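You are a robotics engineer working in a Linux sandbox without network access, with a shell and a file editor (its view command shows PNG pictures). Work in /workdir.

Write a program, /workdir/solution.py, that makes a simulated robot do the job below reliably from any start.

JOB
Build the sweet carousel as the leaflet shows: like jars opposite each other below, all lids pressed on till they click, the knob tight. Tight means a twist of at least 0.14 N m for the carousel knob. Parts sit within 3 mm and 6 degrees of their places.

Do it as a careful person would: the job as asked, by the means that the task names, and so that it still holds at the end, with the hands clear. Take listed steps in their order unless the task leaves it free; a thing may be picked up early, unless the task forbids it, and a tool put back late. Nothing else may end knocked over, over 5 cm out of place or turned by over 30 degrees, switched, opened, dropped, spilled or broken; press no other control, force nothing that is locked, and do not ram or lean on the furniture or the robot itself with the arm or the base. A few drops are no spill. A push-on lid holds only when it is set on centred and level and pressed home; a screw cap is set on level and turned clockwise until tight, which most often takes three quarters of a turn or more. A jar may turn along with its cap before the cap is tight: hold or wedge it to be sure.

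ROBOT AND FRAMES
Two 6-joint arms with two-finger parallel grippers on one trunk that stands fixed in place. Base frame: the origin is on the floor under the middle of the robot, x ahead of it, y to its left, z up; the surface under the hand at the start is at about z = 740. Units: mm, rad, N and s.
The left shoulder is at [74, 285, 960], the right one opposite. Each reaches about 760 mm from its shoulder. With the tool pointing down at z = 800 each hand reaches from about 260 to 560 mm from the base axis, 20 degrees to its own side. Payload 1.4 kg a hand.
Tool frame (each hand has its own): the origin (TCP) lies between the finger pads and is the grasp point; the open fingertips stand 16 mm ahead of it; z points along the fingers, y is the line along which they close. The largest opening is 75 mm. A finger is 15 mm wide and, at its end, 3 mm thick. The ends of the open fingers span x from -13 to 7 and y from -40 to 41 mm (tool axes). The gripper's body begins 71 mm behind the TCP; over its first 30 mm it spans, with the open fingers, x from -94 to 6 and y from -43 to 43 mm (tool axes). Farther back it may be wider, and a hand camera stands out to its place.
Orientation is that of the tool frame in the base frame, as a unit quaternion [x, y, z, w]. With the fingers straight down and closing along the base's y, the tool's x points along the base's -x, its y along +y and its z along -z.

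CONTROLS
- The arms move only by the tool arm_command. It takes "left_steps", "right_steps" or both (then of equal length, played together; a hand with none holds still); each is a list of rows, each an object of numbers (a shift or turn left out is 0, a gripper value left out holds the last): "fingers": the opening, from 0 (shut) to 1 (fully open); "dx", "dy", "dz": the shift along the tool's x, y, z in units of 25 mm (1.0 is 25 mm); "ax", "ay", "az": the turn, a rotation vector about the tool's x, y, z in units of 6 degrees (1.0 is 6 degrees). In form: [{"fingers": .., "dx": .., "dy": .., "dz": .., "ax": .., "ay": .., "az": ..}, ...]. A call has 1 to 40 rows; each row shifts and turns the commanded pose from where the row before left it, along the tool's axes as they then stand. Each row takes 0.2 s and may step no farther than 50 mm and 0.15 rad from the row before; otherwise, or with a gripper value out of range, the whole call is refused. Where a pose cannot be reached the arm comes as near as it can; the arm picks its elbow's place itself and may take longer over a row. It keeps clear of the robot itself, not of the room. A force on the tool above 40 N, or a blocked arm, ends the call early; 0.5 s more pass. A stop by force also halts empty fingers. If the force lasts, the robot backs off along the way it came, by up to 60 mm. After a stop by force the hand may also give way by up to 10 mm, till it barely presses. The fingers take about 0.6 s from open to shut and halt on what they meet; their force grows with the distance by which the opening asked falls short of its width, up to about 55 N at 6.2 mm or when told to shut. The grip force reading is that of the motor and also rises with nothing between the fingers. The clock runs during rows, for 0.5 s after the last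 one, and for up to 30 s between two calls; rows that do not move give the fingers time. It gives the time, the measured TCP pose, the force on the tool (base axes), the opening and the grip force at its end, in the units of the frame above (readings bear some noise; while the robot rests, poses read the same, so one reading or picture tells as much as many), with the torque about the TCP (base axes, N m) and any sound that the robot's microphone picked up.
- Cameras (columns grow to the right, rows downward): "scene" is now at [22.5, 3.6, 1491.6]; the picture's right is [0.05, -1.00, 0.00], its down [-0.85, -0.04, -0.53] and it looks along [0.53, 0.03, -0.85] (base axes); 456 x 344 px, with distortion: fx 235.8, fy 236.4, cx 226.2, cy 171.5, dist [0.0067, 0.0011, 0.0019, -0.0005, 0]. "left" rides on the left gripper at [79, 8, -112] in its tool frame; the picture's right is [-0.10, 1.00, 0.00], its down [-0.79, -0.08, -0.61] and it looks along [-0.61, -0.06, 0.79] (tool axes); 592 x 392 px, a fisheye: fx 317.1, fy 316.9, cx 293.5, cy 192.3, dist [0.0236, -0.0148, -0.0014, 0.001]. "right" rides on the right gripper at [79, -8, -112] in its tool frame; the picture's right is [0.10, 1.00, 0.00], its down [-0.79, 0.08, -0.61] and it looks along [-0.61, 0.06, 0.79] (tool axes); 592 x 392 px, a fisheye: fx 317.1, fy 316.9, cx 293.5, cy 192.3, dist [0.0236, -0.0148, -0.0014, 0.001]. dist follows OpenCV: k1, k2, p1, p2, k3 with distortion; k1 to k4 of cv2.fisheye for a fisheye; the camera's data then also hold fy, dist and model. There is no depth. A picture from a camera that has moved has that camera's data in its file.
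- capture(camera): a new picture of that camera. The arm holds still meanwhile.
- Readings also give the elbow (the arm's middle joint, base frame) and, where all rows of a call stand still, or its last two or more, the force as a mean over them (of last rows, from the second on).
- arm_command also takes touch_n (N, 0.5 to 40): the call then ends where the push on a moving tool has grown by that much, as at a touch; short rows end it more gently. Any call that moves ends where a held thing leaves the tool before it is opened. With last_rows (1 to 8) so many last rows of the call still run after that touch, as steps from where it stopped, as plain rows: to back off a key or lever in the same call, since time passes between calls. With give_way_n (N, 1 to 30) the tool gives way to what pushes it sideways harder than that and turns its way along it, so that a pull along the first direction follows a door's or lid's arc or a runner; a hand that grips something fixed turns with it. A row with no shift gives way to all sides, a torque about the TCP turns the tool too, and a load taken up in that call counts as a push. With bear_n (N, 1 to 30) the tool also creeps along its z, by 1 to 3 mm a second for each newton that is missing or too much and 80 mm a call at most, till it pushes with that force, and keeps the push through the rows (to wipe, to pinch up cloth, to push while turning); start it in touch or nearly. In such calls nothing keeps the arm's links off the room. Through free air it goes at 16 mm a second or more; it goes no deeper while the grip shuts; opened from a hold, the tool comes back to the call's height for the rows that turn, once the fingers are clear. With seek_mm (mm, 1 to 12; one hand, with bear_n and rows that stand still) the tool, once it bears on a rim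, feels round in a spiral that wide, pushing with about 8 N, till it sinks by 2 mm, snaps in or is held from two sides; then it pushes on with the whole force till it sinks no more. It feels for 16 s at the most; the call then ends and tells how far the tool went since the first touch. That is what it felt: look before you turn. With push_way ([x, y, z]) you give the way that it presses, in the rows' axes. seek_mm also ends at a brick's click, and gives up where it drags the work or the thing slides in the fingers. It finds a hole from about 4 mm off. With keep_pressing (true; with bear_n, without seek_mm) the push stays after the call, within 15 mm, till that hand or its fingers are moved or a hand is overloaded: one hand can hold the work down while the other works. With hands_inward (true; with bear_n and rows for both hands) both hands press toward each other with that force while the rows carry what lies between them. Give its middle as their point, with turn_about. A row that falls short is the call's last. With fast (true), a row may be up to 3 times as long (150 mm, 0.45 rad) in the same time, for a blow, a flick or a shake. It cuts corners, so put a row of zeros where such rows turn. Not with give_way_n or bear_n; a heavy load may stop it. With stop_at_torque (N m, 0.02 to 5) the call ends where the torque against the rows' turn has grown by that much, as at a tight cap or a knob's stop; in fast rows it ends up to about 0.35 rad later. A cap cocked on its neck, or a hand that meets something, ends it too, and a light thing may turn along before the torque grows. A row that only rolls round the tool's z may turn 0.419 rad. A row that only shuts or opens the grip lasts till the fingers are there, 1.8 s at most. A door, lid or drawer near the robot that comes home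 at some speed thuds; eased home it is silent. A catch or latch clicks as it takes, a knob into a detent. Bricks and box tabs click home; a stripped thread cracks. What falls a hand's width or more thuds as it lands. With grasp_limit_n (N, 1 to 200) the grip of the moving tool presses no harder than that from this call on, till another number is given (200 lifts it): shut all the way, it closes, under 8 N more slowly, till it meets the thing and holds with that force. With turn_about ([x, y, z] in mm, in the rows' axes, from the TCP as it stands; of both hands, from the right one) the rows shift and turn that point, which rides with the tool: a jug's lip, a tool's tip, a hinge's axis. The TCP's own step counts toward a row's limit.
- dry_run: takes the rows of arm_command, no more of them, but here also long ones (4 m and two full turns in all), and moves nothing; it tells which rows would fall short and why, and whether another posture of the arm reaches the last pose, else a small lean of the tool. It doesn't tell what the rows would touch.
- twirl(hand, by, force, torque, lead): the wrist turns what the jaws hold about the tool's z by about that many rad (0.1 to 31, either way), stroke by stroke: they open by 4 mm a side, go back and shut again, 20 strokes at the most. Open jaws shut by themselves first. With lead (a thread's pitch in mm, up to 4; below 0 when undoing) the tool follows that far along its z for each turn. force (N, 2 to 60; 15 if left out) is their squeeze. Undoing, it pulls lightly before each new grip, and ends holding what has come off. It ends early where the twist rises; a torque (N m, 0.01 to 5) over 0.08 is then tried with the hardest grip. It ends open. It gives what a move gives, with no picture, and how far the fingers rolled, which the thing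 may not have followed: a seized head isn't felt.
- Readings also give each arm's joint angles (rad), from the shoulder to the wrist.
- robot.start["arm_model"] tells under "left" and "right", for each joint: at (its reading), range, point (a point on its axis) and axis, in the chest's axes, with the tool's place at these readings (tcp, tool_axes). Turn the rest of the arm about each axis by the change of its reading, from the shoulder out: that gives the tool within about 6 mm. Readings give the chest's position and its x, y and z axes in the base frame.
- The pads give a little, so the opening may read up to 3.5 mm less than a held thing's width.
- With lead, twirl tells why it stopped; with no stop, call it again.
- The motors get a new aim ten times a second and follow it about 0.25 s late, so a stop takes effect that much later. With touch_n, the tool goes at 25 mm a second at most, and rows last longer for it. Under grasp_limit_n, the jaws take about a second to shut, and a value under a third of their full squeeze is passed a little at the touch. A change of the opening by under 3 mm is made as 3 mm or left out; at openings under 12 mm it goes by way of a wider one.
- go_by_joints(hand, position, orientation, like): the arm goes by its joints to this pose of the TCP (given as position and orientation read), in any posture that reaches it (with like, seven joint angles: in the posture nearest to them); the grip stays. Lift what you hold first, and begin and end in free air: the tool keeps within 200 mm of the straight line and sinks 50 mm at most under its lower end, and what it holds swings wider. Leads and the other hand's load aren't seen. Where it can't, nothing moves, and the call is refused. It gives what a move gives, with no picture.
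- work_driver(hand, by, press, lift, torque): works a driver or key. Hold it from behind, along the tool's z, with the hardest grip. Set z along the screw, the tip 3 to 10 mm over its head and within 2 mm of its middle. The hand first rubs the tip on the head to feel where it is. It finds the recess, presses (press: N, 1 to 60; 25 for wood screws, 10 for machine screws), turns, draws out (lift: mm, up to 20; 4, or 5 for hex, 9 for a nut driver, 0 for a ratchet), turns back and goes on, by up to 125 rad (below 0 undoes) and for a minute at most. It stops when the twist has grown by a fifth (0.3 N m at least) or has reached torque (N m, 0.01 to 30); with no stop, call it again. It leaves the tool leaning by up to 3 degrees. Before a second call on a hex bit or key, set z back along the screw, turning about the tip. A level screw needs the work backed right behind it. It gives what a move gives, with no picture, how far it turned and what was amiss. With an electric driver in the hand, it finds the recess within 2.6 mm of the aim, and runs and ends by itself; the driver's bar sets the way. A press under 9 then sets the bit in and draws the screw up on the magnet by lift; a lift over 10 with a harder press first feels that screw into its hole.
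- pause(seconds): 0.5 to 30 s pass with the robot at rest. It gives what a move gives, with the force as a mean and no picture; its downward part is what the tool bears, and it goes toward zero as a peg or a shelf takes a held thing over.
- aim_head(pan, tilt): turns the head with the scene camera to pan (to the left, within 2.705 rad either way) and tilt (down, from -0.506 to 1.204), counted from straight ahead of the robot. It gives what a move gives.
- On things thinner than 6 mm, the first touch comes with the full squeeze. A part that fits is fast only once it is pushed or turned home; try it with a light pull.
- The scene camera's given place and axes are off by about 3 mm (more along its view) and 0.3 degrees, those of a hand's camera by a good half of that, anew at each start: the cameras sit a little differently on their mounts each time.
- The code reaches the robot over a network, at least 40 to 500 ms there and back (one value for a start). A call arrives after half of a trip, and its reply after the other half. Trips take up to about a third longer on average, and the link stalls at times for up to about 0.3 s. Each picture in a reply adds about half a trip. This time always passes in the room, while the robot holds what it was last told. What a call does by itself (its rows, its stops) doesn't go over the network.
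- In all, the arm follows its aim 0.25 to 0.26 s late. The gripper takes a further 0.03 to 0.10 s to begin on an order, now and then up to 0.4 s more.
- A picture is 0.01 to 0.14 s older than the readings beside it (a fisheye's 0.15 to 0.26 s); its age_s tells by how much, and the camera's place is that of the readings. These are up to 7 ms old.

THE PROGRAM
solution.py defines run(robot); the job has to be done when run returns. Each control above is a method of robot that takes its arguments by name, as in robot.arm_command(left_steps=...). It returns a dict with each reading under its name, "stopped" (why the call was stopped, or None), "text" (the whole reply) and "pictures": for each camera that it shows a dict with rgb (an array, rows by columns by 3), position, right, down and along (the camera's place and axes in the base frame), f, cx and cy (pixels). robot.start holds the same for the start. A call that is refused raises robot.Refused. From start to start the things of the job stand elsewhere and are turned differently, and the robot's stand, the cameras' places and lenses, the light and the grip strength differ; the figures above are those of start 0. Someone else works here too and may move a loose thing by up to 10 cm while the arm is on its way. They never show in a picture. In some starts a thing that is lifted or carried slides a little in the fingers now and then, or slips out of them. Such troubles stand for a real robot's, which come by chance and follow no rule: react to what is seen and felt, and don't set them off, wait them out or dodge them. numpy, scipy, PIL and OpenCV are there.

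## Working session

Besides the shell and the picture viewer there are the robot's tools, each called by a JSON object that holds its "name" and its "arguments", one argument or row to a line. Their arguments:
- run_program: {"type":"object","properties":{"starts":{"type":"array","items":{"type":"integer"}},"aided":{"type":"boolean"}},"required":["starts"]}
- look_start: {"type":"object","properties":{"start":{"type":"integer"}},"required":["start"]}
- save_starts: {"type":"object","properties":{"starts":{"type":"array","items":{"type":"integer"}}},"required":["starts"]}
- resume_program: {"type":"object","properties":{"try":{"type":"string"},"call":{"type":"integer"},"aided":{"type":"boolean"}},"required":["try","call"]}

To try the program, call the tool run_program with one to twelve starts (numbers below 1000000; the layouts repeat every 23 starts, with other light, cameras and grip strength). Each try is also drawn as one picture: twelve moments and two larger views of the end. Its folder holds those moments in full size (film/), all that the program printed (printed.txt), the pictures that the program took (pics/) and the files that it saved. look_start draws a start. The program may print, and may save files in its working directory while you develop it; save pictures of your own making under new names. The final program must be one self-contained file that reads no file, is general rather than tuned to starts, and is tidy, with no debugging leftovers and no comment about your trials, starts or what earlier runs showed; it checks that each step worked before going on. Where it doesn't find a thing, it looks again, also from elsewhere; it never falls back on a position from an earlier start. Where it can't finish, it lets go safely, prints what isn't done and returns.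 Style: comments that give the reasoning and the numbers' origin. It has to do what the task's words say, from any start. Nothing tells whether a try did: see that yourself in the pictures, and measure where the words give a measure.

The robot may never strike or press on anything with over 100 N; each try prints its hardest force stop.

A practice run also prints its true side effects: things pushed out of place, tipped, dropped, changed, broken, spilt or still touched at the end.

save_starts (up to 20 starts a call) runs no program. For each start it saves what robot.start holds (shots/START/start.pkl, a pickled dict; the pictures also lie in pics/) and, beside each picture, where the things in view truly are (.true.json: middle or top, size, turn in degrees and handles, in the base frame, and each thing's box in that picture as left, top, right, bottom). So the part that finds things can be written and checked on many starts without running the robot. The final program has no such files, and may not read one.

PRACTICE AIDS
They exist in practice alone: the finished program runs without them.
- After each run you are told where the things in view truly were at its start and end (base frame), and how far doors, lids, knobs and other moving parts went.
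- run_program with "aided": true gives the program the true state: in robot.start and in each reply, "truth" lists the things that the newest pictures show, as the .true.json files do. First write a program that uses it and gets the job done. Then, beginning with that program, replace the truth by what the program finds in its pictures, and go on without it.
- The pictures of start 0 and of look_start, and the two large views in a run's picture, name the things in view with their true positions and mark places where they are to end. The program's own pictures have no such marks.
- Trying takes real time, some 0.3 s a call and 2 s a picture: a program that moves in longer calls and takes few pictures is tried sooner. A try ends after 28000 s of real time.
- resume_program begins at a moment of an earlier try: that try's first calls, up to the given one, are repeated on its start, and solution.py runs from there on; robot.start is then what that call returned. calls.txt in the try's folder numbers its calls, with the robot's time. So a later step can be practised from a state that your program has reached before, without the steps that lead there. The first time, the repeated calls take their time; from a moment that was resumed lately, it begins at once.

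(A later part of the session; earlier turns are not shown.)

```bash
cd /workdir && cat src/g_hands.py
```

```text
# ---------------------------------------------------------------- looking about, taking and setting down

class Hands:
    """The basic skills. One arm works at a time while the other waits at its own side."""

    def __init__(self, robot):
        self.robot, self.world = robot, World(robot)
        self.arms = list(self.world.arms.values())

    def planner(self, arm, *until):
        return Planner(self.world, arm, *until)

    # -- moving about

    def rest_pose(self, arm):
        """Folded and swung outward, where the arm hides nothing from the head."""
        side, ahead = -SIDE[arm.hand], bearing(self.world.middle)
        angle = side * (1.15 + max(side * ahead, 0))
        return frame(shoulder(arm.hand) + 240 * ray(angle) + 45 * UP, attitude(angle, 0))

    def park(self, arm):
        if arm.short_of(self.rest_pose(arm)) > 40:
            arm.follow(self.planner(arm).route(self.rest_pose(arm), arm.opening))

    def travel(self, arm, goal, opening=None):
        for other in self.arms:
            if other is not arm:
                self.park(other)
        for tolerance in (8, 8, 12):
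            arm.follow(self.planner(arm).route(goal, max(arm.opening, opening or 0)), opening)
            if arm.short_of(goal) < tolerance:
                return
        raise Trouble(f"the {arm.hand} arm doesn't get where it is sent")

    def unfold(self):
        """Before anything is known, each hand draws back above the spindle's height, and only then swings aside."""
        for arm in self.arms:
            start, rest = arm.pose(), self.rest_pose(arm)
            angle = bearing(start[:3, 3] - shoulder(arm.hand))
            back = frame(shoulder(arm.hand) + 240 * ray(angle) + 45 * UP, start[:3, :3])
            arm.follow(arm.swing([start, back, rest], 35))

    def withdraw(self, arm, *touched):
        """Draws the open fingers back and up, clear of what they were at."""
        start, planner = arm.pose(), self.planner(arm)
        ways = [up * UP - back * ray(heading_of(start))
                for back, up in ((45, 45), (20, 50), (60, 20), (0, 50), (50, 0))]
        strains = [planner.strain([shifted(start, u * way) for u in (.5, 1)], arm.opening, touched=touched)
                   for way in ways]
        arm.move(shifted(start, ways[np.argmin(strains + .3 * np.arange(len(ways)))]), step=20)

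    # -- finding

    def peek(self, arm, place, distance=300, slope=45 * DEG, aside=0.0):
        """Looks at a place with a hand's camera, from about this far and this steeply, if the arm can."""
        planner, own = self.planner(arm), bearing(place - shoulder(arm.hand))
        options, offs, mores = [], np.arange(-60, 61, 20) * DEG, np.array([0, -12, 12, -24]) * DEG
        for off, more, further in itertools.product(offs, mores, (0, 50, 100)):
            # The middle of the free view lies 22 degrees ahead of the tool's z.
            R = attitude(own + aside + off, max(68 * DEG - slope - more, 0))
            sight = np.cos(slope + more) * ray(own + aside + off) - np.sin(slope + more) * UP
            eye = place - (distance + further) * sight
            options.append((abs(off) + 2 * abs(more) + further / 150, frame(eye - R @ arm.mount[:3, 3], R)))
        poses = (T for _, T in sorted(options, key=lambda option: option[0])
                 if T[2, 3] > CLUTTER_TOP + 40 and arm.room_in_joints(T) > .1 and planner.room(T, FULL_OPENING) > 35)
        for T in itertools.islice(poses, 3):
            with suppress(Trouble):
                self.travel(arm, T, FULL_OPENING)
                return self.world.look(arm.hand)

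    def nearest_arms(self, place):
        return sorted(self.arms, key=lambda arm: apart(place, shoulder(arm.hand)))

    def peek_at(self, part, aside):
        return self.peek(self.nearest_arms(part.place())[0], part.place(), 260, 55 * DEG, aside)

    def views(self):
        """Looks at the table from one side after another, pausing after each."""
        world = self.world
        yield world.look("scene")
        for aside, part in itertools.product((0, .7), world.parts):
            if part.lost:
                yield self.peek_at(part, aside)
        for arm in self.arms:
            self.park(arm)
        yield world.look("scene")
        for arm in self.arms:
            own = bearing(world.middle - shoulder(arm.hand))
            for off, radius in ((0, 600), (.6, 550), (1.2, 400), (0, 330), (-.6, 500)):
                place = shoulder(arm.hand) + radius * ray(own - SIDE[arm.hand] * off)
                yield self.peek(arm, np.r_[place[:2], TABLE], 330, 55 * DEG)
            self.park(arm)
        pan, down = self.robot.start["head pan, tilt"]
        for aside in (.6, -.6):
            self.robot.aim_head(pan=pan + aside, tilt=down)
            world.look("scene")
            yield self.robot.aim_head(pan=pan, tilt=down)

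    def absent(self, names):
        """Those of these kinds of which a part is missing, or has shown in just one picture."""
        return [name for name in names if KINDS[name].count > sum(
            not part.lost and not part.origin for part in self.world.named(name))]

    def find(self, names):
        """Looks about till all parts of these kinds are known."""
        world, views = self.world, self.views()
        while self.absent(names):
            if next(views, self) is self:
                world.ghosts.clear()
                world.upset = True
                raise Trouble("can't find the " + ", ".join(self.absent(names)))
            # A find that no closer look bears out would keep the real part from being looked for.
            for part in [part for part in world.parts if part.name in names]:
                for aside in (0, .7):
                    if part.origin:
                        self.peek_at(part, aside)
                if part.origin:
                    world.lose(part)

    def survey(self):
        """Finds the parts. Seeing them through its own camera from two sides also calibrates each arm."""
        world = self.world
        self.unfold()
        shots = [world.shoot("scene")]
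        world.note_easels(shots)
        world.look("scene")
        for arm in self.arms:
            places = sorted((part.place() for part in world.parts), key=lambda place: apart(place, shoulder(arm.hand)))
            nearest = np.mean(places[:8] or [world.middle], 0)
            for place, slope, aside in ((nearest, 60 * DEG, .3), (world.middle + 40 * UP, 38 * DEG, 0)):
                shot = self.peek(arm, place, 330, slope, aside)
                if shot:
                    # The picture is kept, so its camera must not move on with the arm.
                    shot.camera = Node(Belief(), None, shot.camera.pose(), np.zeros(6))
                    shots.append(shot)
        world.note_easels(shots)
        try:
            self.find(KINDS)
        except Trouble as trouble:
            print(f"Starting although it {trouble}.")
        places = np.vstack([grid(world.middle, 60, 30), *(part.place() for part in world.on_table())])
        world.area = ConvexHull(places[:, :2]).equations

    def look_afresh(self):
        """Finds the loose parts anew, in case one is mistaken for another. The arms still avoid where they were."""
        for arm in self.arms:
            self.park(arm)
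        self.world.upset = True
        for part in self.world.on_table():
            self.world.lose(part)
        self.find(KINDS)

    # -- taking

    def reach(self, arm, part, grasp):
        """Brings the open fingers round a part; grasp() gives the tool's pose for where the part is believed to be.
        False if it turns out to stand elsewhere, so that a new plan is needed."""
        world, kind, planner, planned = self.world, part.kind, self.planner(arm), part.place()
        T = grasp()
        # In a narrow place the fingers open less, sharing the room between their inner and outer sides.
        opening = open_width(kind, max((11, 9, 7, 5), key=lambda spare: min(
            spare, planner.room(T, open_width(kind, spare), touched=(part, "table")) + 2)))
        # The first look is from above all the clutter, since things may have been moved meanwhile.
        rise = max(CLUTTER_TOP + 15 - TABLE - kind.grip[1] * (not part.lies()), hover_height(kind) + 20)
        back = rise * T[:3, 2] * [1, 1, 0] / T[2, 2] - 15 * ray(heading_of(T))
        views = [shifted(T, rise * UP + share * back) for share in (1, .6, .3, 0)]
        views = [T for T in views if not part.seat and arm.room_in_joints(T) > .05 and planner.room(T, opening) > 15]
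        for view in views[:1] + [None]:
            self.travel(arm, hovering(kind, grasp()) if view is None else view, opening)
            world.look(arm.hand)
            if not world.seen(part) and part.seat:
                self.confirm(arm, part)
                self.travel(arm, hovering(kind, grasp()), opening)
            elif world.missed(part) or view is None and self.spread(part, arm) > 2:
                world.lose(part)
            world.upset |= part.lost
            if (part.lost or part.kind is not kind or apart(part.place(), planned) > 12
                    or self.planner(arm).room(grasp(), opening, touched=(part, "table")) < 1):
                return False
        allowance = np.zeros(3)
        for _ in range(5):
            arm.move(shifted(grasp(), allowance), free=False)
            miss = (grasp() - arm.pose())[:3, 3]
            if np.linalg.norm(miss) < 4.5 and arm.lowest(arm.pose(), opening) < part.place()[2] + kind.height - 3:
                return True
            # Far out, the joints' friction alone makes the hand miss by some millimetres, partly alike each time.
            # A hand that is too high goes on down, which leaves the friction on the side where it was.
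            high = miss[2] < -np.hypot(*miss[:2])
            allowance += (.9 if high else .6) * miss
            if np.linalg.norm(allowance) > 20 or np.hypot(*miss[:2]) > 12:
                break
            if not high:
                arm.move(hovering(kind, grasp()))
        self.back_off(arm, part, f"the hand stopped short of the {part.name}")

    def back_off(self, arm, part, why):
        arm.grip(open_width(part.kind, 7))
        self.withdraw(arm, part)
        self.world.belief.loosen(part, play(2, 2, 2) if part.seat else part.table_play(8))
        raise Trouble(why)

    def pinch(self, arm, part, force):
        arm.grip(0, grasp_limit_n=force)
        # The pads give by up to 3.5 mm.
        if not -5 < arm.opening - 2 * part.kind.grip[0] < 2.5:
            self.back_off(arm, part, f"the fingers closed to {arm.opening:.0f} mm on the {part.name}")

    def take(self, arm, part, grasp, force=35):
        """Picks a part up, unless it turns out to stand elsewhere. 35 N hold all but a tier with a wide margin."""
        if not self.reach(arm, part, grasp):
            return False
        self.pinch(arm, part, force)
        # The fingers bring the part to their middle and square it to their faces.
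        T, tool = part.pose(), arm.pose()
        across = tool[:3, 1] @ T[:3, :3]
        skew = np.cross(across, UP)
        held = T @ nudge(np.r_[0, 0, 0, skew * across[2]])
        held[:3, 3] -= tool[:3, 1] * (tool[:3, 1] @ (apply(held, [0, 0, part.kind.grip[1] + 4]) - tool[:3, 3]))
        kept = np.eye(6)
        kept[:3, :3] -= np.outer(across, across)
        kept[3:, 3:] -= np.outer(skew, skew)
        part.hang(arm, held, kept, play(.3, .3, .5))
        arm.held = part
        self.lift(arm)
        return True

    def lift(self, arm):
        """From a seat a part must come straight up. From the table it leaves up and back, or, if it lies partly
        under the robot's plate, toward where it gains room."""
        part, start, planner = arm.held, arm.pose(), self.planner(arm)

        def room(way):
            mid, end = (planner.room(shifted(start, u * way), arm.opening, cargo=(part, part.local)) for u in (.5, 1))
            return min(mid + 5, end, 5) if arm.room_in_joints(shifted(start, way)) > 0 else -99

        rise = hover_height(part.kind) * UP
        asides = [-15 * ray(heading_of(start))]
        asides += [far * ray(angle * DEG) for far in (30, 60) for angle in range(0, 360, 45)]
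        way = rise if part.seat else max((rise + 15 * UP + aside for aside in asides), key=room)
        arm.move(shifted(start, way), step=15, free=not part.seat)

    def still_holds(self, arm):
        arm.grip(0)
        return arm.opening > 10

    # -- setting down

    def spread(self, part, host):
        """How well a part's place is known across its host's axis: the standard deviation in the worse direction."""
        mapping = part.motion_against(host)[:2]
        return np.sqrt(np.linalg.eigvalsh(mapping @ self.world.belief.cov @ mapping.T).max())

    def inspect(self, arm, seat, spread):
        """Looks at the held part over its seat. The hand's camera judges distance poorly, so the head helps out."""
        world, part = self.world, arm.held
        hosts = seat.host.chain() if seat.host else []
        stack = [other for other in world.parts if hosts and hosts[-1] in other.chain()]
        part_seen, stack_seen = False, not hosts
        for camera in (arm.hand, "scene"):
            part_seen |= world.seen_well(part, world.look(camera))
            stack_seen |= any(map(world.seen, stack))
            if seat.tier() and world.missed(seat.host):
                world.jostle(seat.host, spun=15)
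            elif part_seen and stack_seen and (not hosts or self.spread(part, seat.host) < spread):
                return
        if not stack_seen:
            world.belief.loosen(hosts[-1], play(35))
            raise Trouble("the carousel isn't where it was")
        # On the table, a part can also be set down by feel.
        world.upset |= not part_seen
        if hosts and not part_seen:
            raise Trouble(f"the {part.name} doesn't show in the hand")

    def lower(self, arm, seat):
        """Brings the held part over a seat and lowers it in as far as the hand can go."""
        part, top = arm.held, max(seat.catches, default=0)

        def plan():
            strain, heading, slide = self.planner(arm).setting(part, part.local, seat)
            if strain == np.inf:
                raise Trouble(f"the {part.name} can't be set down as it is held")
            return heading, slide

        def at(height, aside=0):
            return tool_for(resting(part.kind, part.local, seat.tip), seat.place() + height * UP + aside, heading)

        heading, slide = plan()
        self.travel(arm, at(top + 30))
        self.inspect(arm, seat, 3)
        heading, slide = plan()
        arm.move(at(top + 7))
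        if seat.catches:
            self.inspect(arm, seat, .6)
            # The joints' friction swallows small corrections, so each is made with a fresh run-up.
            for _ in range(3):
                if apart(part.place(), seat.place()) > .8:
                    arm.move(at(top + 28))
                    arm.move(at(top + 7))
        try:
            for catch in seat.catches:
                # The soft arm presses with about 2 N if the part catches. Circling then lets it find the way in,
                # mostly nearer and farther, which the hand's camera judges worst.
                arm.move(at(catch - 9), free=False)
                for farther in (-2, 2, -5.5, 5.5, None):
                    if (part.place() - seat.place())[2] < catch - min(5, .62 * catch):
                        break
                    if farther is None:
                        raise Trouble(f"the {part.name} catches on its way down")
                    arm.follow([at(catch - 2, farther * ray(heading) + 3 * np.sin(np.pi * u) ** .5 * ray(4 * np.pi * u))
                                for u in np.arange(1, 13) / 12.01], free=False, push=1.5)
                self.world.centred(part, seat)
            if min(seat.catches, default=9) > slide + 8:
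                arm.move(at(slide - 3), free=False)
            if len(seat.catches) > 1:
                # A part that binds on the spindle can drag the carousel along, about as far as the hand has strayed.
                self.world.belief.loosen(seat.host, play(max(apart(part.place(), seat.place()) - 3, 0)))
        except Trouble:
            if self.still_holds(arm):
                arm.move(at(top + 30), free=False)
            raise

    def let_go(self, arm, seat):
        """Opens the fingers and draws them away. Till a picture shows it, the part is only roughly in its seat."""
        part = arm.held
        if seat.host:
            self.world.jostle(seat.host)
        part.seat, arm.held = seat, None
        part.settle(play(1.2, 2.2, 2.5, 10 * bool(part.kind.pockets)) * (seat.play > 0))
        arm.grip(open_width(part.kind, 7))
        self.withdraw(arm, part, seat.host or "table")
        if not seat.host:
            part.seat, part.credit = None, 1
        if abs(seat.tip) > 40 * DEG:
            self.world.upset = True
            self.world.lose(part)

    def confirm(self, arm, part):
        """Looks whether a part on the carousel sits in its seat, from other sides too before it says no."""
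        if part.clicked:
            # A lid that has clicked is one piece with its jar, which is what may be out of place.
            part.fitted, part = True, part.parent
        world, seat, ever_seen = self.world, part.seat, False
        middle = seat.place() + part.kind.height / 2 * UP
        for view in ("here", .5, "scene", -.5):
            if view in ("here", "scene"):
                shot = world.look(arm.hand if view == "here" else view)
            else:
                shot = self.peek(arm, middle, 220, 35 * DEG, view)
            seen, off = bool(shot) and world.seen_well(part, shot), part.local[:3, 3] - seat.spot
            # The job allows 3 mm and 6 degrees; a loaded tier leans by up to 4 degrees on the spindle. Nothing can sink
            # below its seat, so a few millimetres of that only mean that a top's near edge was taken for its far one.
            part.fitted = (seen and np.hypot(*off[:2]) < 2.4 and -5 < off[2] < 2.2
                           and tilt(part.local) < (5.5 if part.kind.pockets else 4) * DEG)
            if part.fitted:
                part.settle(play(0, spun=10 if part.spin_unknown() else 2))
                return
            ever_seen |= seen
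            # The next view is left free to come to another result.
            if not world.seen(part):
                world.jostle(part, spun=15)
            world.belief.loosen(part, play(1.2, 2.2, 2.5) if world.seen(part) else play(3, 4, 5))
        if not ever_seen:
            self.world.lose(part)
        raise Trouble(f"the {part.name} doesn't sit in its place")

    def free_spot(self, arm, part, hold, tip=0.0, taker=None, lean=None, shunned=()):
        """A seat on the table, clear of the shunned blobs, where the arm can set a part down, and the taker, if any,
        can get it with this lean when its turn comes. None if there is none."""
        arms = [arm, taker or arm]
        now, later = self.planner(arm), self.planner(arms[1], part.name)
        places = grid(self.world.middle, 700, 25)
        # A part that is laid down may roll, so it keeps away from the table's edge.
        lays = abs(tip) > 40 * DEG
        places = places[self.world.outside(places) <= -40 * lays]
        columns = np.array([blob(place, part.kind.radius + 40 * abs(np.sin(tip)), 100) for place in places])
        room = gaps(columns, np.vstack([now.but((part, "table")), later.but((part, "table")), *shunned])).min(1)
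        room = np.minimum(room, self.world.easel_room(columns))
        # An arm is most at ease about 450 mm from its shoulder.
        unease = np.max([abs(apart(places, shoulder(a.hand)) - 450) for a in arms], 0) - 4 * np.minimum(room, 45)
        options = [(np.inf, None)]
        # It is laid across the arm's plane: the wrist then has the range to stand it up from either end.
        for aside in np.array([90, -90] if lays else [0] if taker else [0, 80, -80]) * DEG:
            headings = bearing(places - shoulder(arm.hand)) + aside
            reachable = (i for i in np.argsort(unease) if room[i] > 12 and arm.room_in_joints(
                tool_for(resting(part.kind, hold, tip), places[i] + 30 * UP, headings[i])) > .1)
            for i in itertools.islice(reachable, 0, 60, 2):
                seat = Seat(None, places[i], (), play(1 + 15 * abs(np.sin(tip)), spun=2), tip, aside)
                strain = now.setting(part, hold, seat)[0] + 10 / room[i] + aside ** 2
                strain += lays * apart(places[i], shoulder(arm.hand)) / 100
                options.append((strain + (later.pick(part, lean, places[i])[0] if taker else 0), seat))
        return cheapest(options)[1]

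    def empty_hands(self):
        """After a mishap: puts what is still held on the table, upright if the hold allows, and notes what has
        slipped away."""
        for arm in self.arms:
            part = arm.held
            if part and self.still_holds(arm):
                seats = (self.free_spot(arm, part, part.local, tip * DEG) for tip in (0, 12, -12, 25, -25, 90, -90))
                seat = next(filter(None, seats), None)
                if seat is None:
                    raise Trouble(f"there is no free spot for the {part.name}")
                self.lower(arm, seat)
                self.let_go(arm, seat)
            elif part:
                self.world.lose(part)
                arm.held, self.world.upset = None, True
```

```bash
cd /workdir && cat src/b_parts.py; cat dev/replay.py; cat dev/surv.py; cat dev/r115.py; cat build.sh; cat dev/t8.py
```

```text
# ---------------------------------------------------------------- the parts of the kit
# Sizes were measured in close pictures. A part's own frame has its origin in the middle of its underside.

# An edge is a circle (or the pair of side lines of a cylinder) across which a mix of the colour channels falls.
MIXES = dict(light=(1 / 3, 1 / 3, 1 / 3), dark=(-1 / 3, -1 / 3, -1 / 3), red=(1, -1, 0), shade=(1, 0, 0),
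             yellow=(.5, .5, -1), green=(-.5, 1, -.5), purple=(0, -1, 1), blue=(-1, 0, 1), brass=(.2, .6, -1.1),
             either=(0, 0, 0))
Edge = namedtuple("Edge", "form mix radius z z_top middle", defaults=(0.0, (0.0, 0.0)))


class Kind(NamedTuple):
    count: int
    solids: list            # cylinders (radius, bottom, top), from the bottom up
    edges: list             # the first three serve to find it
    grip: tuple             # the radius where it is taken, and the fingertips' usual and greatest height
    patch: tuple            # radius and height of a spot that shows its colour
    tint: tuple             # that spot's hues (degrees), least saturation and brightness range, against the table top
    weight: float
    pockets: tuple = ()     # their places on a tier
    toppled: tuple = ()     # the tilt at which it comes to lie if it falls over, give or take (degrees)
    glass: tuple = ()       # a jar's faint edges

    @property
    def radius(self):
        return self.solids[0][0]

    @property
    def height(self):
        return self.solids[-1][2]


def tier(radius, hub_top, pockets, circle, pocket_radius, grip_height, weight):
    places = [circle * ray(2 * np.pi * i / pockets)[:2] for i in range(pockets)]
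    edges = [Edge("top", "red", radius, 10), Edge("bottom", "red", radius, 0), Edge("hole", "shade", 5.1, hub_top)]
    edges += [Edge("hole", "shade", pocket_radius, 9.4, middle=place) for place in places]
    return Kind(1, [(radius, 0, 10), (13, 10, hub_top)], edges, (13, grip_height, hub_top - 12), (30, 10),
                (335, 375, .4, .6, 3), weight, places)


def jar(count, mix, hues, radius, height, label, weight):
    edges = [Edge("low", mix, radius, label[0]), Edge("high", mix, radius, label[1]),
             Edge("sides", mix, radius, *label)]
    glass = [Edge("bottom", "either", radius - 1, 0), Edge("sides", "either", radius - 8, height - 10, height),
             Edge("top", "either", radius - 8, height)]
    return Kind(count, [(radius, 0, height - 11), (radius - 6, height - 11, height)], edges,
                (radius, .45 * height, height - 22), (radius, np.mean(label)), (*hues, .2, .3, 3.5), weight,
                toppled=(90, 1), glass=glass)


def disc(mix, radius, height):
    return [Edge("top", mix, radius, height), Edge("bottom", mix, radius, 0), Edge("sides", mix, radius, 0, height)]


# In the order of the leaflet.
KINDS = {
    "foot": Kind(1, [(75, 0, 10), (13, 10, 35), (5, 35, 221)],
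                 [Edge("top", "dark", 73.95, 8.4), Edge("bottom", "dark", 73.95, 0),
                  Edge("sides", "either", 5, 120, 205), Edge("sides", "either", 4, 207, 221)],
                 None, (50, 10), (0, 360, 0, .2, .95), 0),
    "washer": Kind(1, [(16, 0, 8)],
                   disc("light", 15.9, 8) + [Edge("crease", "light", 16.1, 8), Edge("hole", "light", 5.4, 8)],
                   (16, 1.5, 3), (11, 8), (0, 360, 0, 1.3, 9), 0.1),
    "large tier": tier(97.6, 30, 4, 64.0, 28.2, 13, 2.6),
    "grape jar": jar(2, "purple", (240, 290), 27, 69, (21.7, 40.7), 1.15),
    "lemon jar": jar(2, "yellow", (42, 75), 27, 69, (21.7, 40.7), 1.15),
    "white lid": Kind(4, [(22, 0, 15)],
                      [Edge("top", "light", 21.35, 15), Edge("crease", "light", 21.9, 13.8),
                       Edge("bottom", "light", 22, 0), Edge("sides", "light", 22, 0, 14)],
                      (22, 3, 10), (0, 15), (0, 360, 0, 1.3, 9), 0.1),
    "sleeve": Kind(1, [(11, 0, 75)],
                   [Edge("rim", "light", 11, 75), Edge("hole", "light", 5.3, 75),
                    Edge("sides", "either", 11, 0, 75), Edge("bottom", "either", 11, 0), Edge("top", "either", 11, 75)],
                   (11, 45, 60), (8, 75), (0, 360, 0, .8, 9), 0.5, toppled=(90, 1)),
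    "small tier": tier(81.8, 60, 3, 53.1, 24.2, 30, 2.0),
    "knob": Kind(1, [(8.3, 0, 17), (13.5, 17, 32)],
                 [Edge("dome", "brass", 13.3, 28.7, 33.3), Edge("sides", "brass", 13.7, 17.5, 28),
                  Edge("bottom", "brass", 8.5, 0), Edge("sides", "brass", 8.7, 0, 14)],
                 (13.5, 15, 24), (5, 28), (25, 60, .4, .3, 4), 0.5, toppled=(80, 7)),
    "mint jar": jar(3, "green", (115, 170), 23, 57, (17.4, 32.7), 0.7),
    "blue lid": Kind(3, [(19, 0, 14.5)], disc("blue", 18.6, 14.4), (19, 3, 10), (0, 14.4), (205, 238, .35, .6, 5), 0.1),
}
# The knob is top-heavy, so after a tumble it may stand on its head. It is then taken for a part of another shape.
UPTURNED = {
    "knob": KINDS["knob"]._replace(
        solids=[(13.5, 0, 15), (8.3, 15, 32)], grip=(13.5, 3, 8), patch=(13.3, 8),
        edges=[Edge("top", "brass", 8.6, 32), Edge("bottom", "brass", 13.5, 2.5),
               Edge("sides", "brass", 13.7, 2.5, 13.5), Edge("top", "brass", 13.9, 14.3),
               Edge("sides", "brass", 8.7, 23, 32), Edge("hole", "light", 4.4, 32)]),
}

Outline = namedtuple("Outline", "points along outward mix length edge")


def outline(edges, eye):
    """Points on these edges of a part that show from the place eye, all in the part's own frame."""
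    pieces = []
    for index, edge in enumerate(edges):
        if edge.form == "sides":
            n = max(2, int((edge.z_top - edge.z) / 5))
            graze = np.arccos(min(1, edge.radius / (np.hypot(eye[0], eye[1]) + 1e-9)))
            out = np.repeat(ray(bearing(eye) + np.array([graze, -graze])), n, 0)
            points = edge.radius * out + np.outer(np.tile(np.linspace(edge.z, edge.z_top, n + 2)[1:-1], 2), UP)
            along, shows, length = 0 * out + UP, np.full(2 * n, graze > 1), (edge.z_top - edge.z) / (n + 1)
        else:
            n = int(np.clip(1.6 * edge.radius, 14, 90))
            out = ray(2 * np.pi * (np.arange(n) + .5) / n)
            points = edge.radius * out + [*edge.middle, edge.z]
            along, length = np.cross(UP, out), 2 * np.pi * edge.radius / n
            view = unit(eye - points)
            side, face = (view * out).sum(1), view[:, 2]
            if edge.form == "dome":
                # The silhouette of a flattened half ball climbs its far side until the surface faces across the view.
                rise = np.arctan2(-side * (edge.z_top - edge.z), face * edge.radius)[:, None]
                points = edge.radius * np.cos(rise) * out + (edge.z + (edge.z_top - edge.z) * np.sin(rise)) * UP
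            # A rim is a silhouette where just one of the two surfaces that meet in it faces the camera.
            shows, out = {"top": ((side * face < 0) & (abs(side) > .05), out + UP),
                          "bottom": ((side * face > 0) & (abs(side) > .12), out - UP),
                          "dome": ((side < -.1) & (face > .05), out + UP),
                          "crease": ((side > .2) & (face > .15), out),
                          "rim": (face > .25, out),
                          "hole": (face > .25, -out),
                          "low": (side > .2, 0 * out - UP),
                          "high": (side > .2, 0 * out + UP)}[edge.form]
        k = shows.sum()
        pieces.append((points[shows], along[shows], out[shows], np.tile(np.float32(MIXES[edge.mix]), (k, 1)),
                       np.full(k, length), np.full(k, index)))
    return Outline(*map(np.concatenate, zip(*pieces)))


def moved(line, T):
    R = T[:3, :3]
    return line._replace(points=apply(T, line.points), along=line.along @ R.T, outward=line.outward @ R.T)


def tipped(kind, angle):
    """The pose of a part that touches the table, tipped toward x by this angle, in a frame under its coloured part."""
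    depth = max(radius * abs(np.sin(angle)) - z * np.cos(angle) for radius, *ends in kind.solids for z in ends)
    return frame([-min(kind.patch[1], .75 * kind.height) * np.sin(angle), 0, depth], turn(1, angle))


def end_for_end(kind, T):
    """The pose of a lying part after half a turn on the table about its coloured part."""
    stance = tipped(kind, tilt(T))
    return T @ invert(stance) @ frame(R=turn(2, np.pi)) @ stance


# ---------------------------------------------------------------- what is believed, and how firmly

class Belief:
    """An error-state Kalman filter. Each owner holds its own best values and takes corrections through correct()."""

    def __init__(self):
        self.cov = np.zeros((0, 0))
        self.owners = []

    def add(self, owner, spread):
        n, k = len(self.cov), len(spread)
        self.cov = np.pad(self.cov, (0, k))
        self.owners.append(owner)
        owner.states = slice(n, n + k)
        self.loosen(owner, spread)

    def loosen(self, owner, spread):
        self.cov[owner.states, owner.states] += np.diag(np.square(spread))

    def replace(self, states, mapping):
        """The errors of these states become the given linear mapping of all errors."""
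        self.cov[states] = mapping @ self.cov
        self.cov[:, states] = self.cov @ mapping.T

    def learn(self, mapping, information, pull):
        """Takes in a measurement of mapping @ errors; pull is its information times the measured value."""
        spread = self.cov @ mapping.T
        gain = spread @ np.linalg.inv(np.eye(len(pull)) + information @ mapping @ spread)
        self.cov -= gain @ information @ spread.T
        self.cov = (self.cov + self.cov.T) / 2
        change = gain @ pull
        for owner in self.owners:
            owner.correct(change[owner.states])


class Node:
    """A frame that hangs on a parent (None: on the base frame), with six errors along and about its own axes."""

    def __init__(self, belief, parent, local, spread):
        self.belief, self.parent, self.local = belief, parent, local
        belief.add(self, spread)

    def pose(self):
        return self.parent.pose() @ self.local if self.parent else self.local

    def place(self):
        return self.pose()[:3, 3]

    def motion(self):
        """How each error moves this frame, as a motion about the base origin."""
        J = self.parent.motion() if self.parent else np.zeros((6, len(self.belief.cov)))
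        J[:, self.states] += adjoint(self.pose())
        return J

    def motion_against(self, other):
        """How each error moves this frame against another one, in this frame's axes."""
        return adjoint(invert(self.pose())) @ (self.motion() - (other.motion() if other else 0))

    def correct(self, change):
        self.local = self.local @ nudge(change)

    def hang(self, parent, pose, kept, spread):
        """Hangs the frame on a new parent at this pose. kept (6x6) says which of its errors remain."""
        mapping = kept @ self.motion_against(parent)
        self.parent, self.local = parent, invert(parent.pose()) @ pose if parent else pose
        self.belief.replace(self.states, mapping)
        self.belief.loosen(self, spread)

    def reset(self, parent, local, spread):
        """Hangs the frame on a parent anew and forgets what was known of it."""
        self.hang(parent, parent.pose() @ local if parent else local, np.zeros((6, 6)), spread)


def play(across, up=0.0, tipped=0.0, spun=0.0):
    """The spread of a part's six errors, from mm and degrees."""
    return np.array([across, across, up, tipped * DEG, tipped * DEG, spun * DEG])


class Seat(namedtuple("Seat", "host spot catches play tip aside", defaults=(0.0, 0.0))):
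    """A place for a part. spot: where its underside ends, in the frame of the host (None: on the table).
    catches: the heights above that at which it can catch on its way down. play: how loosely it sits there.
    tip: how far the part is still tipped away from the wrist when it is let go. aside: the heading wished for the
    hand, counted from the arm's own plane."""

    def place(self):
        return apply(self.host.pose(), self.spot) if self.host else np.array(self.spot)

    def tier(self):
        """The tier that the seat turns with, if any."""
        return self.host and next((part for part in self.host.chain() if part.kind.pockets), None)


class Part(Node):
    def __init__(self, belief, name):
        super().__init__(belief, None, np.eye(4), np.zeros(6))
        self.name, self.kind = name, KINDS[name]
        self.sighting = None    # how it matched the newest picture; None if it was hidden there
        self.credit = 0         # recent pictures that showed it on the table, less those that did not
        self.origin = None      # its find (kind, camera, pose), till a second picture has shown it
        self.lost = False       # clearly missing from where it was believed to be
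        self.way_round = 0.0    # for a lying part, the evidence that its top is at the end where it is believed to be
        self.seat = None        # where it was last let go
        self.fitted = False     # seen to sit properly in its seat on the carousel
        self.clicked = False    # a lid that was heard to click on its jar
        self.fast = False       # a lid that is pressed home, or the knob when it is tight
        self.attempts = []      # the arm and the lean of each attempt to bring it somewhere
        self.moves = 0          # attempts to stand it elsewhere on the table
        self.failures = 0       # attempts to make it fast that did not work

    def chain(self):
        """This part and those that bear it, from the top down."""
        return [self] + (self.parent.chain() if isinstance(self.parent, Part) else [])

    def middle(self):
        return apply(self.pose(), [0, 0, self.kind.height / 2])

    def lies(self):
        return self.parent is None and tilt(self.local) > 45 * DEG

    def fallen(self):
        return not self.lost and (self.lies() or self.kind is UPTURNED.get(self.name))

    def table_play(self, across):
        """The spread of its errors after a shift on the table. The x axis of a lying part points down."""
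        return np.array([0, 1, 1, DEG, 0, 0]) * across if self.lies() else play(across)

    def grudge(self, arm, lean):
        """A cost for taking it as before, so that an attempt that did not work is varied."""
        return sum(.4 + .4 * (lean == earlier) for taker, earlier in self.attempts if taker is arm)

    def settle(self, slack=0):
        """Expects the part in its seat again, as loosely as it sits there and by this slack more."""
        host, pose = self.seat.host, self.pose()
        spin = turn(2, bearing((invert(host.pose()) @ pose if host else pose)[:3, 0]))
        spot = self.seat.spot if host else [*pose[:2, 3], TABLE]
        self.reset(host, frame(spot, spin), self.seat.play + slack)

    def spin_unknown(self):
        last = self.states.stop - 1
        return len(self.kind.pockets) > 0 and self.belief.cov[last, last] > (6 * DEG) ** 2

    def spin_by(self, angle, doubt):
        """The part has turned about its axis by this angle, give or take so many degrees."""
        kept = np.diag([1, 1, 1, 1, 1, 0]) @ adjoint(frame(R=turn(2, -angle)))
        self.hang(self.parent, self.pose() @ frame(R=turn(2, angle)), kept, play(0, spun=doubt))

    @contextmanager
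    def turned(self, angle):
        """Imagines the part, and all that it carries, turned by this angle for a moment."""
        local = self.local
        self.local = local @ frame(R=turn(2, angle))
        try:
            yield
        finally:
            self.local = local
# usage: exec after setting RUN; gives Rep (a robot that feeds the logged replies) and the harness
import glob,os,pickle
os.makedirs('/tmp/rep',exist_ok=True); os.chdir('/tmp/rep')
exec(compile(''.join(open(f).read() for f in sorted(glob.glob('/workdir/src/*.py'))+['/workdir/dev/tap.py','/workdir/dev/xp.py']),'sol','exec'))
class End(Exception): pass
class Rep:
    class Refused(Exception): pass
    def __init__(s,run,upto=10**9): s.L=pickle.load(open(glob.glob(f'/workdir/runs/{run}*/log.pkl')[0],'rb')); s.start=s.L[0][2]; s.i=0; s.upto=upto
    def __getattr__(s,name):
        def f(**k):
            s.i+=1
            if s.i>=len(s.L) or s.i>s.upto or s.L[s.i][0]!=name: raise End((s.i,name))
            return s.L[s.i][2]
        return f
# replays the first five looks of recorded surveys: which parts are found, and which phantoms arise
import sys,re
exec(open('/workdir/dev/replay.py').read())
World.look=_look
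class TAP:
    say=staticmethod(lambda *a:0)
class Stub:
    def __init__(s,start): s.start=start; s.r=None
    def capture(s,**k): return s.r
    def pause(s,**k): return s.last
exec(os.environ.get('PATCH',''))
runs={}
for d in sorted(glob.glob('/workdir/runs/0*_start*')):
    k=int(d.split('start')[1])
    if os.path.exists(d+'/trace.txt') and 'LAYOUT' in open(d+'/trace.txt').read() and int(d.split('/')[-1][:3])>=30: runs[k]=d
NAME['nylon washer']='washer'
tot=np.zeros(4,int); OUT={}
for k in sorted(runs)[int(sys.argv[1])::2]:
    if len(sys.argv)>2 and str(k) not in sys.argv[2:]: continue
    d=runs[k]; cf='/workdir/v/sv_%03d.pkl'%k
    if not os.path.exists(cf):
        L=pickle.load(open(d+'/log.pkl','rb'))
        lay=eval(re.search(r'LAYOUT (.*)',open(d+'/trace.txt').read())[1]); T=[(n,np.array(p)) for n,p in lay]
        tr=[(NAME.get(t['name']),np.array(t['centre'][:2])) for n,_,r in L[:45] for t in r.get('truth') or []]
        T=[t for t in tr if t[0]]+T
        pickle.dump((L[:24],T),open(cf,'wb'))
    L,T=pickle.load(open(cf,'rb')); R=Stub(L[0][2]); w=World(R); n_hand=0; first=None; ph=set(); hist=[]
    real=lambda p:any(n==p.name and apart(q,p.place())<25 for n,q in T)
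    for n,kk,r in L[1:22]:
        if n in('arm_command','pause'):
            R.last=r
            for a in w.arms.values(): a.read(r)
        if n=='capture':
            c=kk['camera']; R.r=r
            if first is None:
                if c!='scene': break
                first=w.shoot(c); ef='/workdir/v/se_%03d.pkl'%k
                if not os.path.exists(ef): pickle.dump(find_easels([first],w.middle),open(ef,'wb'))
                find_easels_,find_easels=find_easels,lambda *a:pickle.load(open(ef,'rb')); w.note_easels([first]); find_easels=find_easels_
            elif c=='scene': continue
            w.look(c); n_hand+=c!='scene'
            ph|={(p.name,*(p.place()[:2]/30).round().astype(int)*30) for p in w.parts if not p.lost and not real(p)}
            hist.append(sum(not p.lost and real(p) for p in w.parts))
            if n_hand==4: break
    if first is None: continue
    sure=sum(not p.lost and real(p) and not p.origin for p in w.parts); left=[p.name for p in w.parts if not p.lost and not real(p)]
    tot+=[hist[0],hist[-1],sure,len(ph)]; OUT[k]=hist,sure,ph,left
    if ph or hist[-1]<20: builtins.print(k,hist,sure,[(n,int(x),int(y)) for n,x,y in ph],'LEFT' if left else '',flush=True)
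builtins.print(len(OUT),'first, last, sure, phantoms',tot)
import sys
exec(open('/workdir/dev/replay.py').read())
World.look=_look
_match=World.match
name=sys.argv[2]; a,b=map(int,sys.argv[3:5])
def match(s,shot,part,line):
    was=part.local.copy(); _match(s,shot,part,line)
    if part.name==name and a<=TAP.n<=b:
        sg=part.sighting
        builtins.print('  ',TAP.n,'fisheye' if shot.fisheye else 'scene',None if sg is None else 'share %.2f len %.0f sur %.0f'%(sg.share,sg.length,sg.surprise),'local',part.local[:3,3],'moved',(part.local-was)[:3,3],'tilt %.1f'%(tilt(part.local if part.seat else part.pose())/DEG),'sd',np.sqrt(np.diag(s.belief.cov)[part.states])*[1,1,1,57,57,57],'host z',part.chain()[-1].place()[2].round(1),tru(part))
World.match=match
print=lambda *a,**k:0 if str(a[0]).startswith('Done') else builtins.print('  ',TAP.n,*a)
checkpoint=lambda *a:0
rep=Rep(sys.argv[1],b+1); TAP=Tap(rep)
try: whole(TAP)
except End as e: builtins.print('   diverged',e)
#!/bin/bash
# build.sh [tail]: joins the modules; with a tail, the development harness is added
cd /workdir; cat src/*.py > solution.py
if [ -n "$1" ]; then cat dev/tap.py dev/xp.py dev/$1.py >> solution.py; fi
python -m py_compile solution.py && wc -l solution.py
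def main(robot): whole(robot)
```

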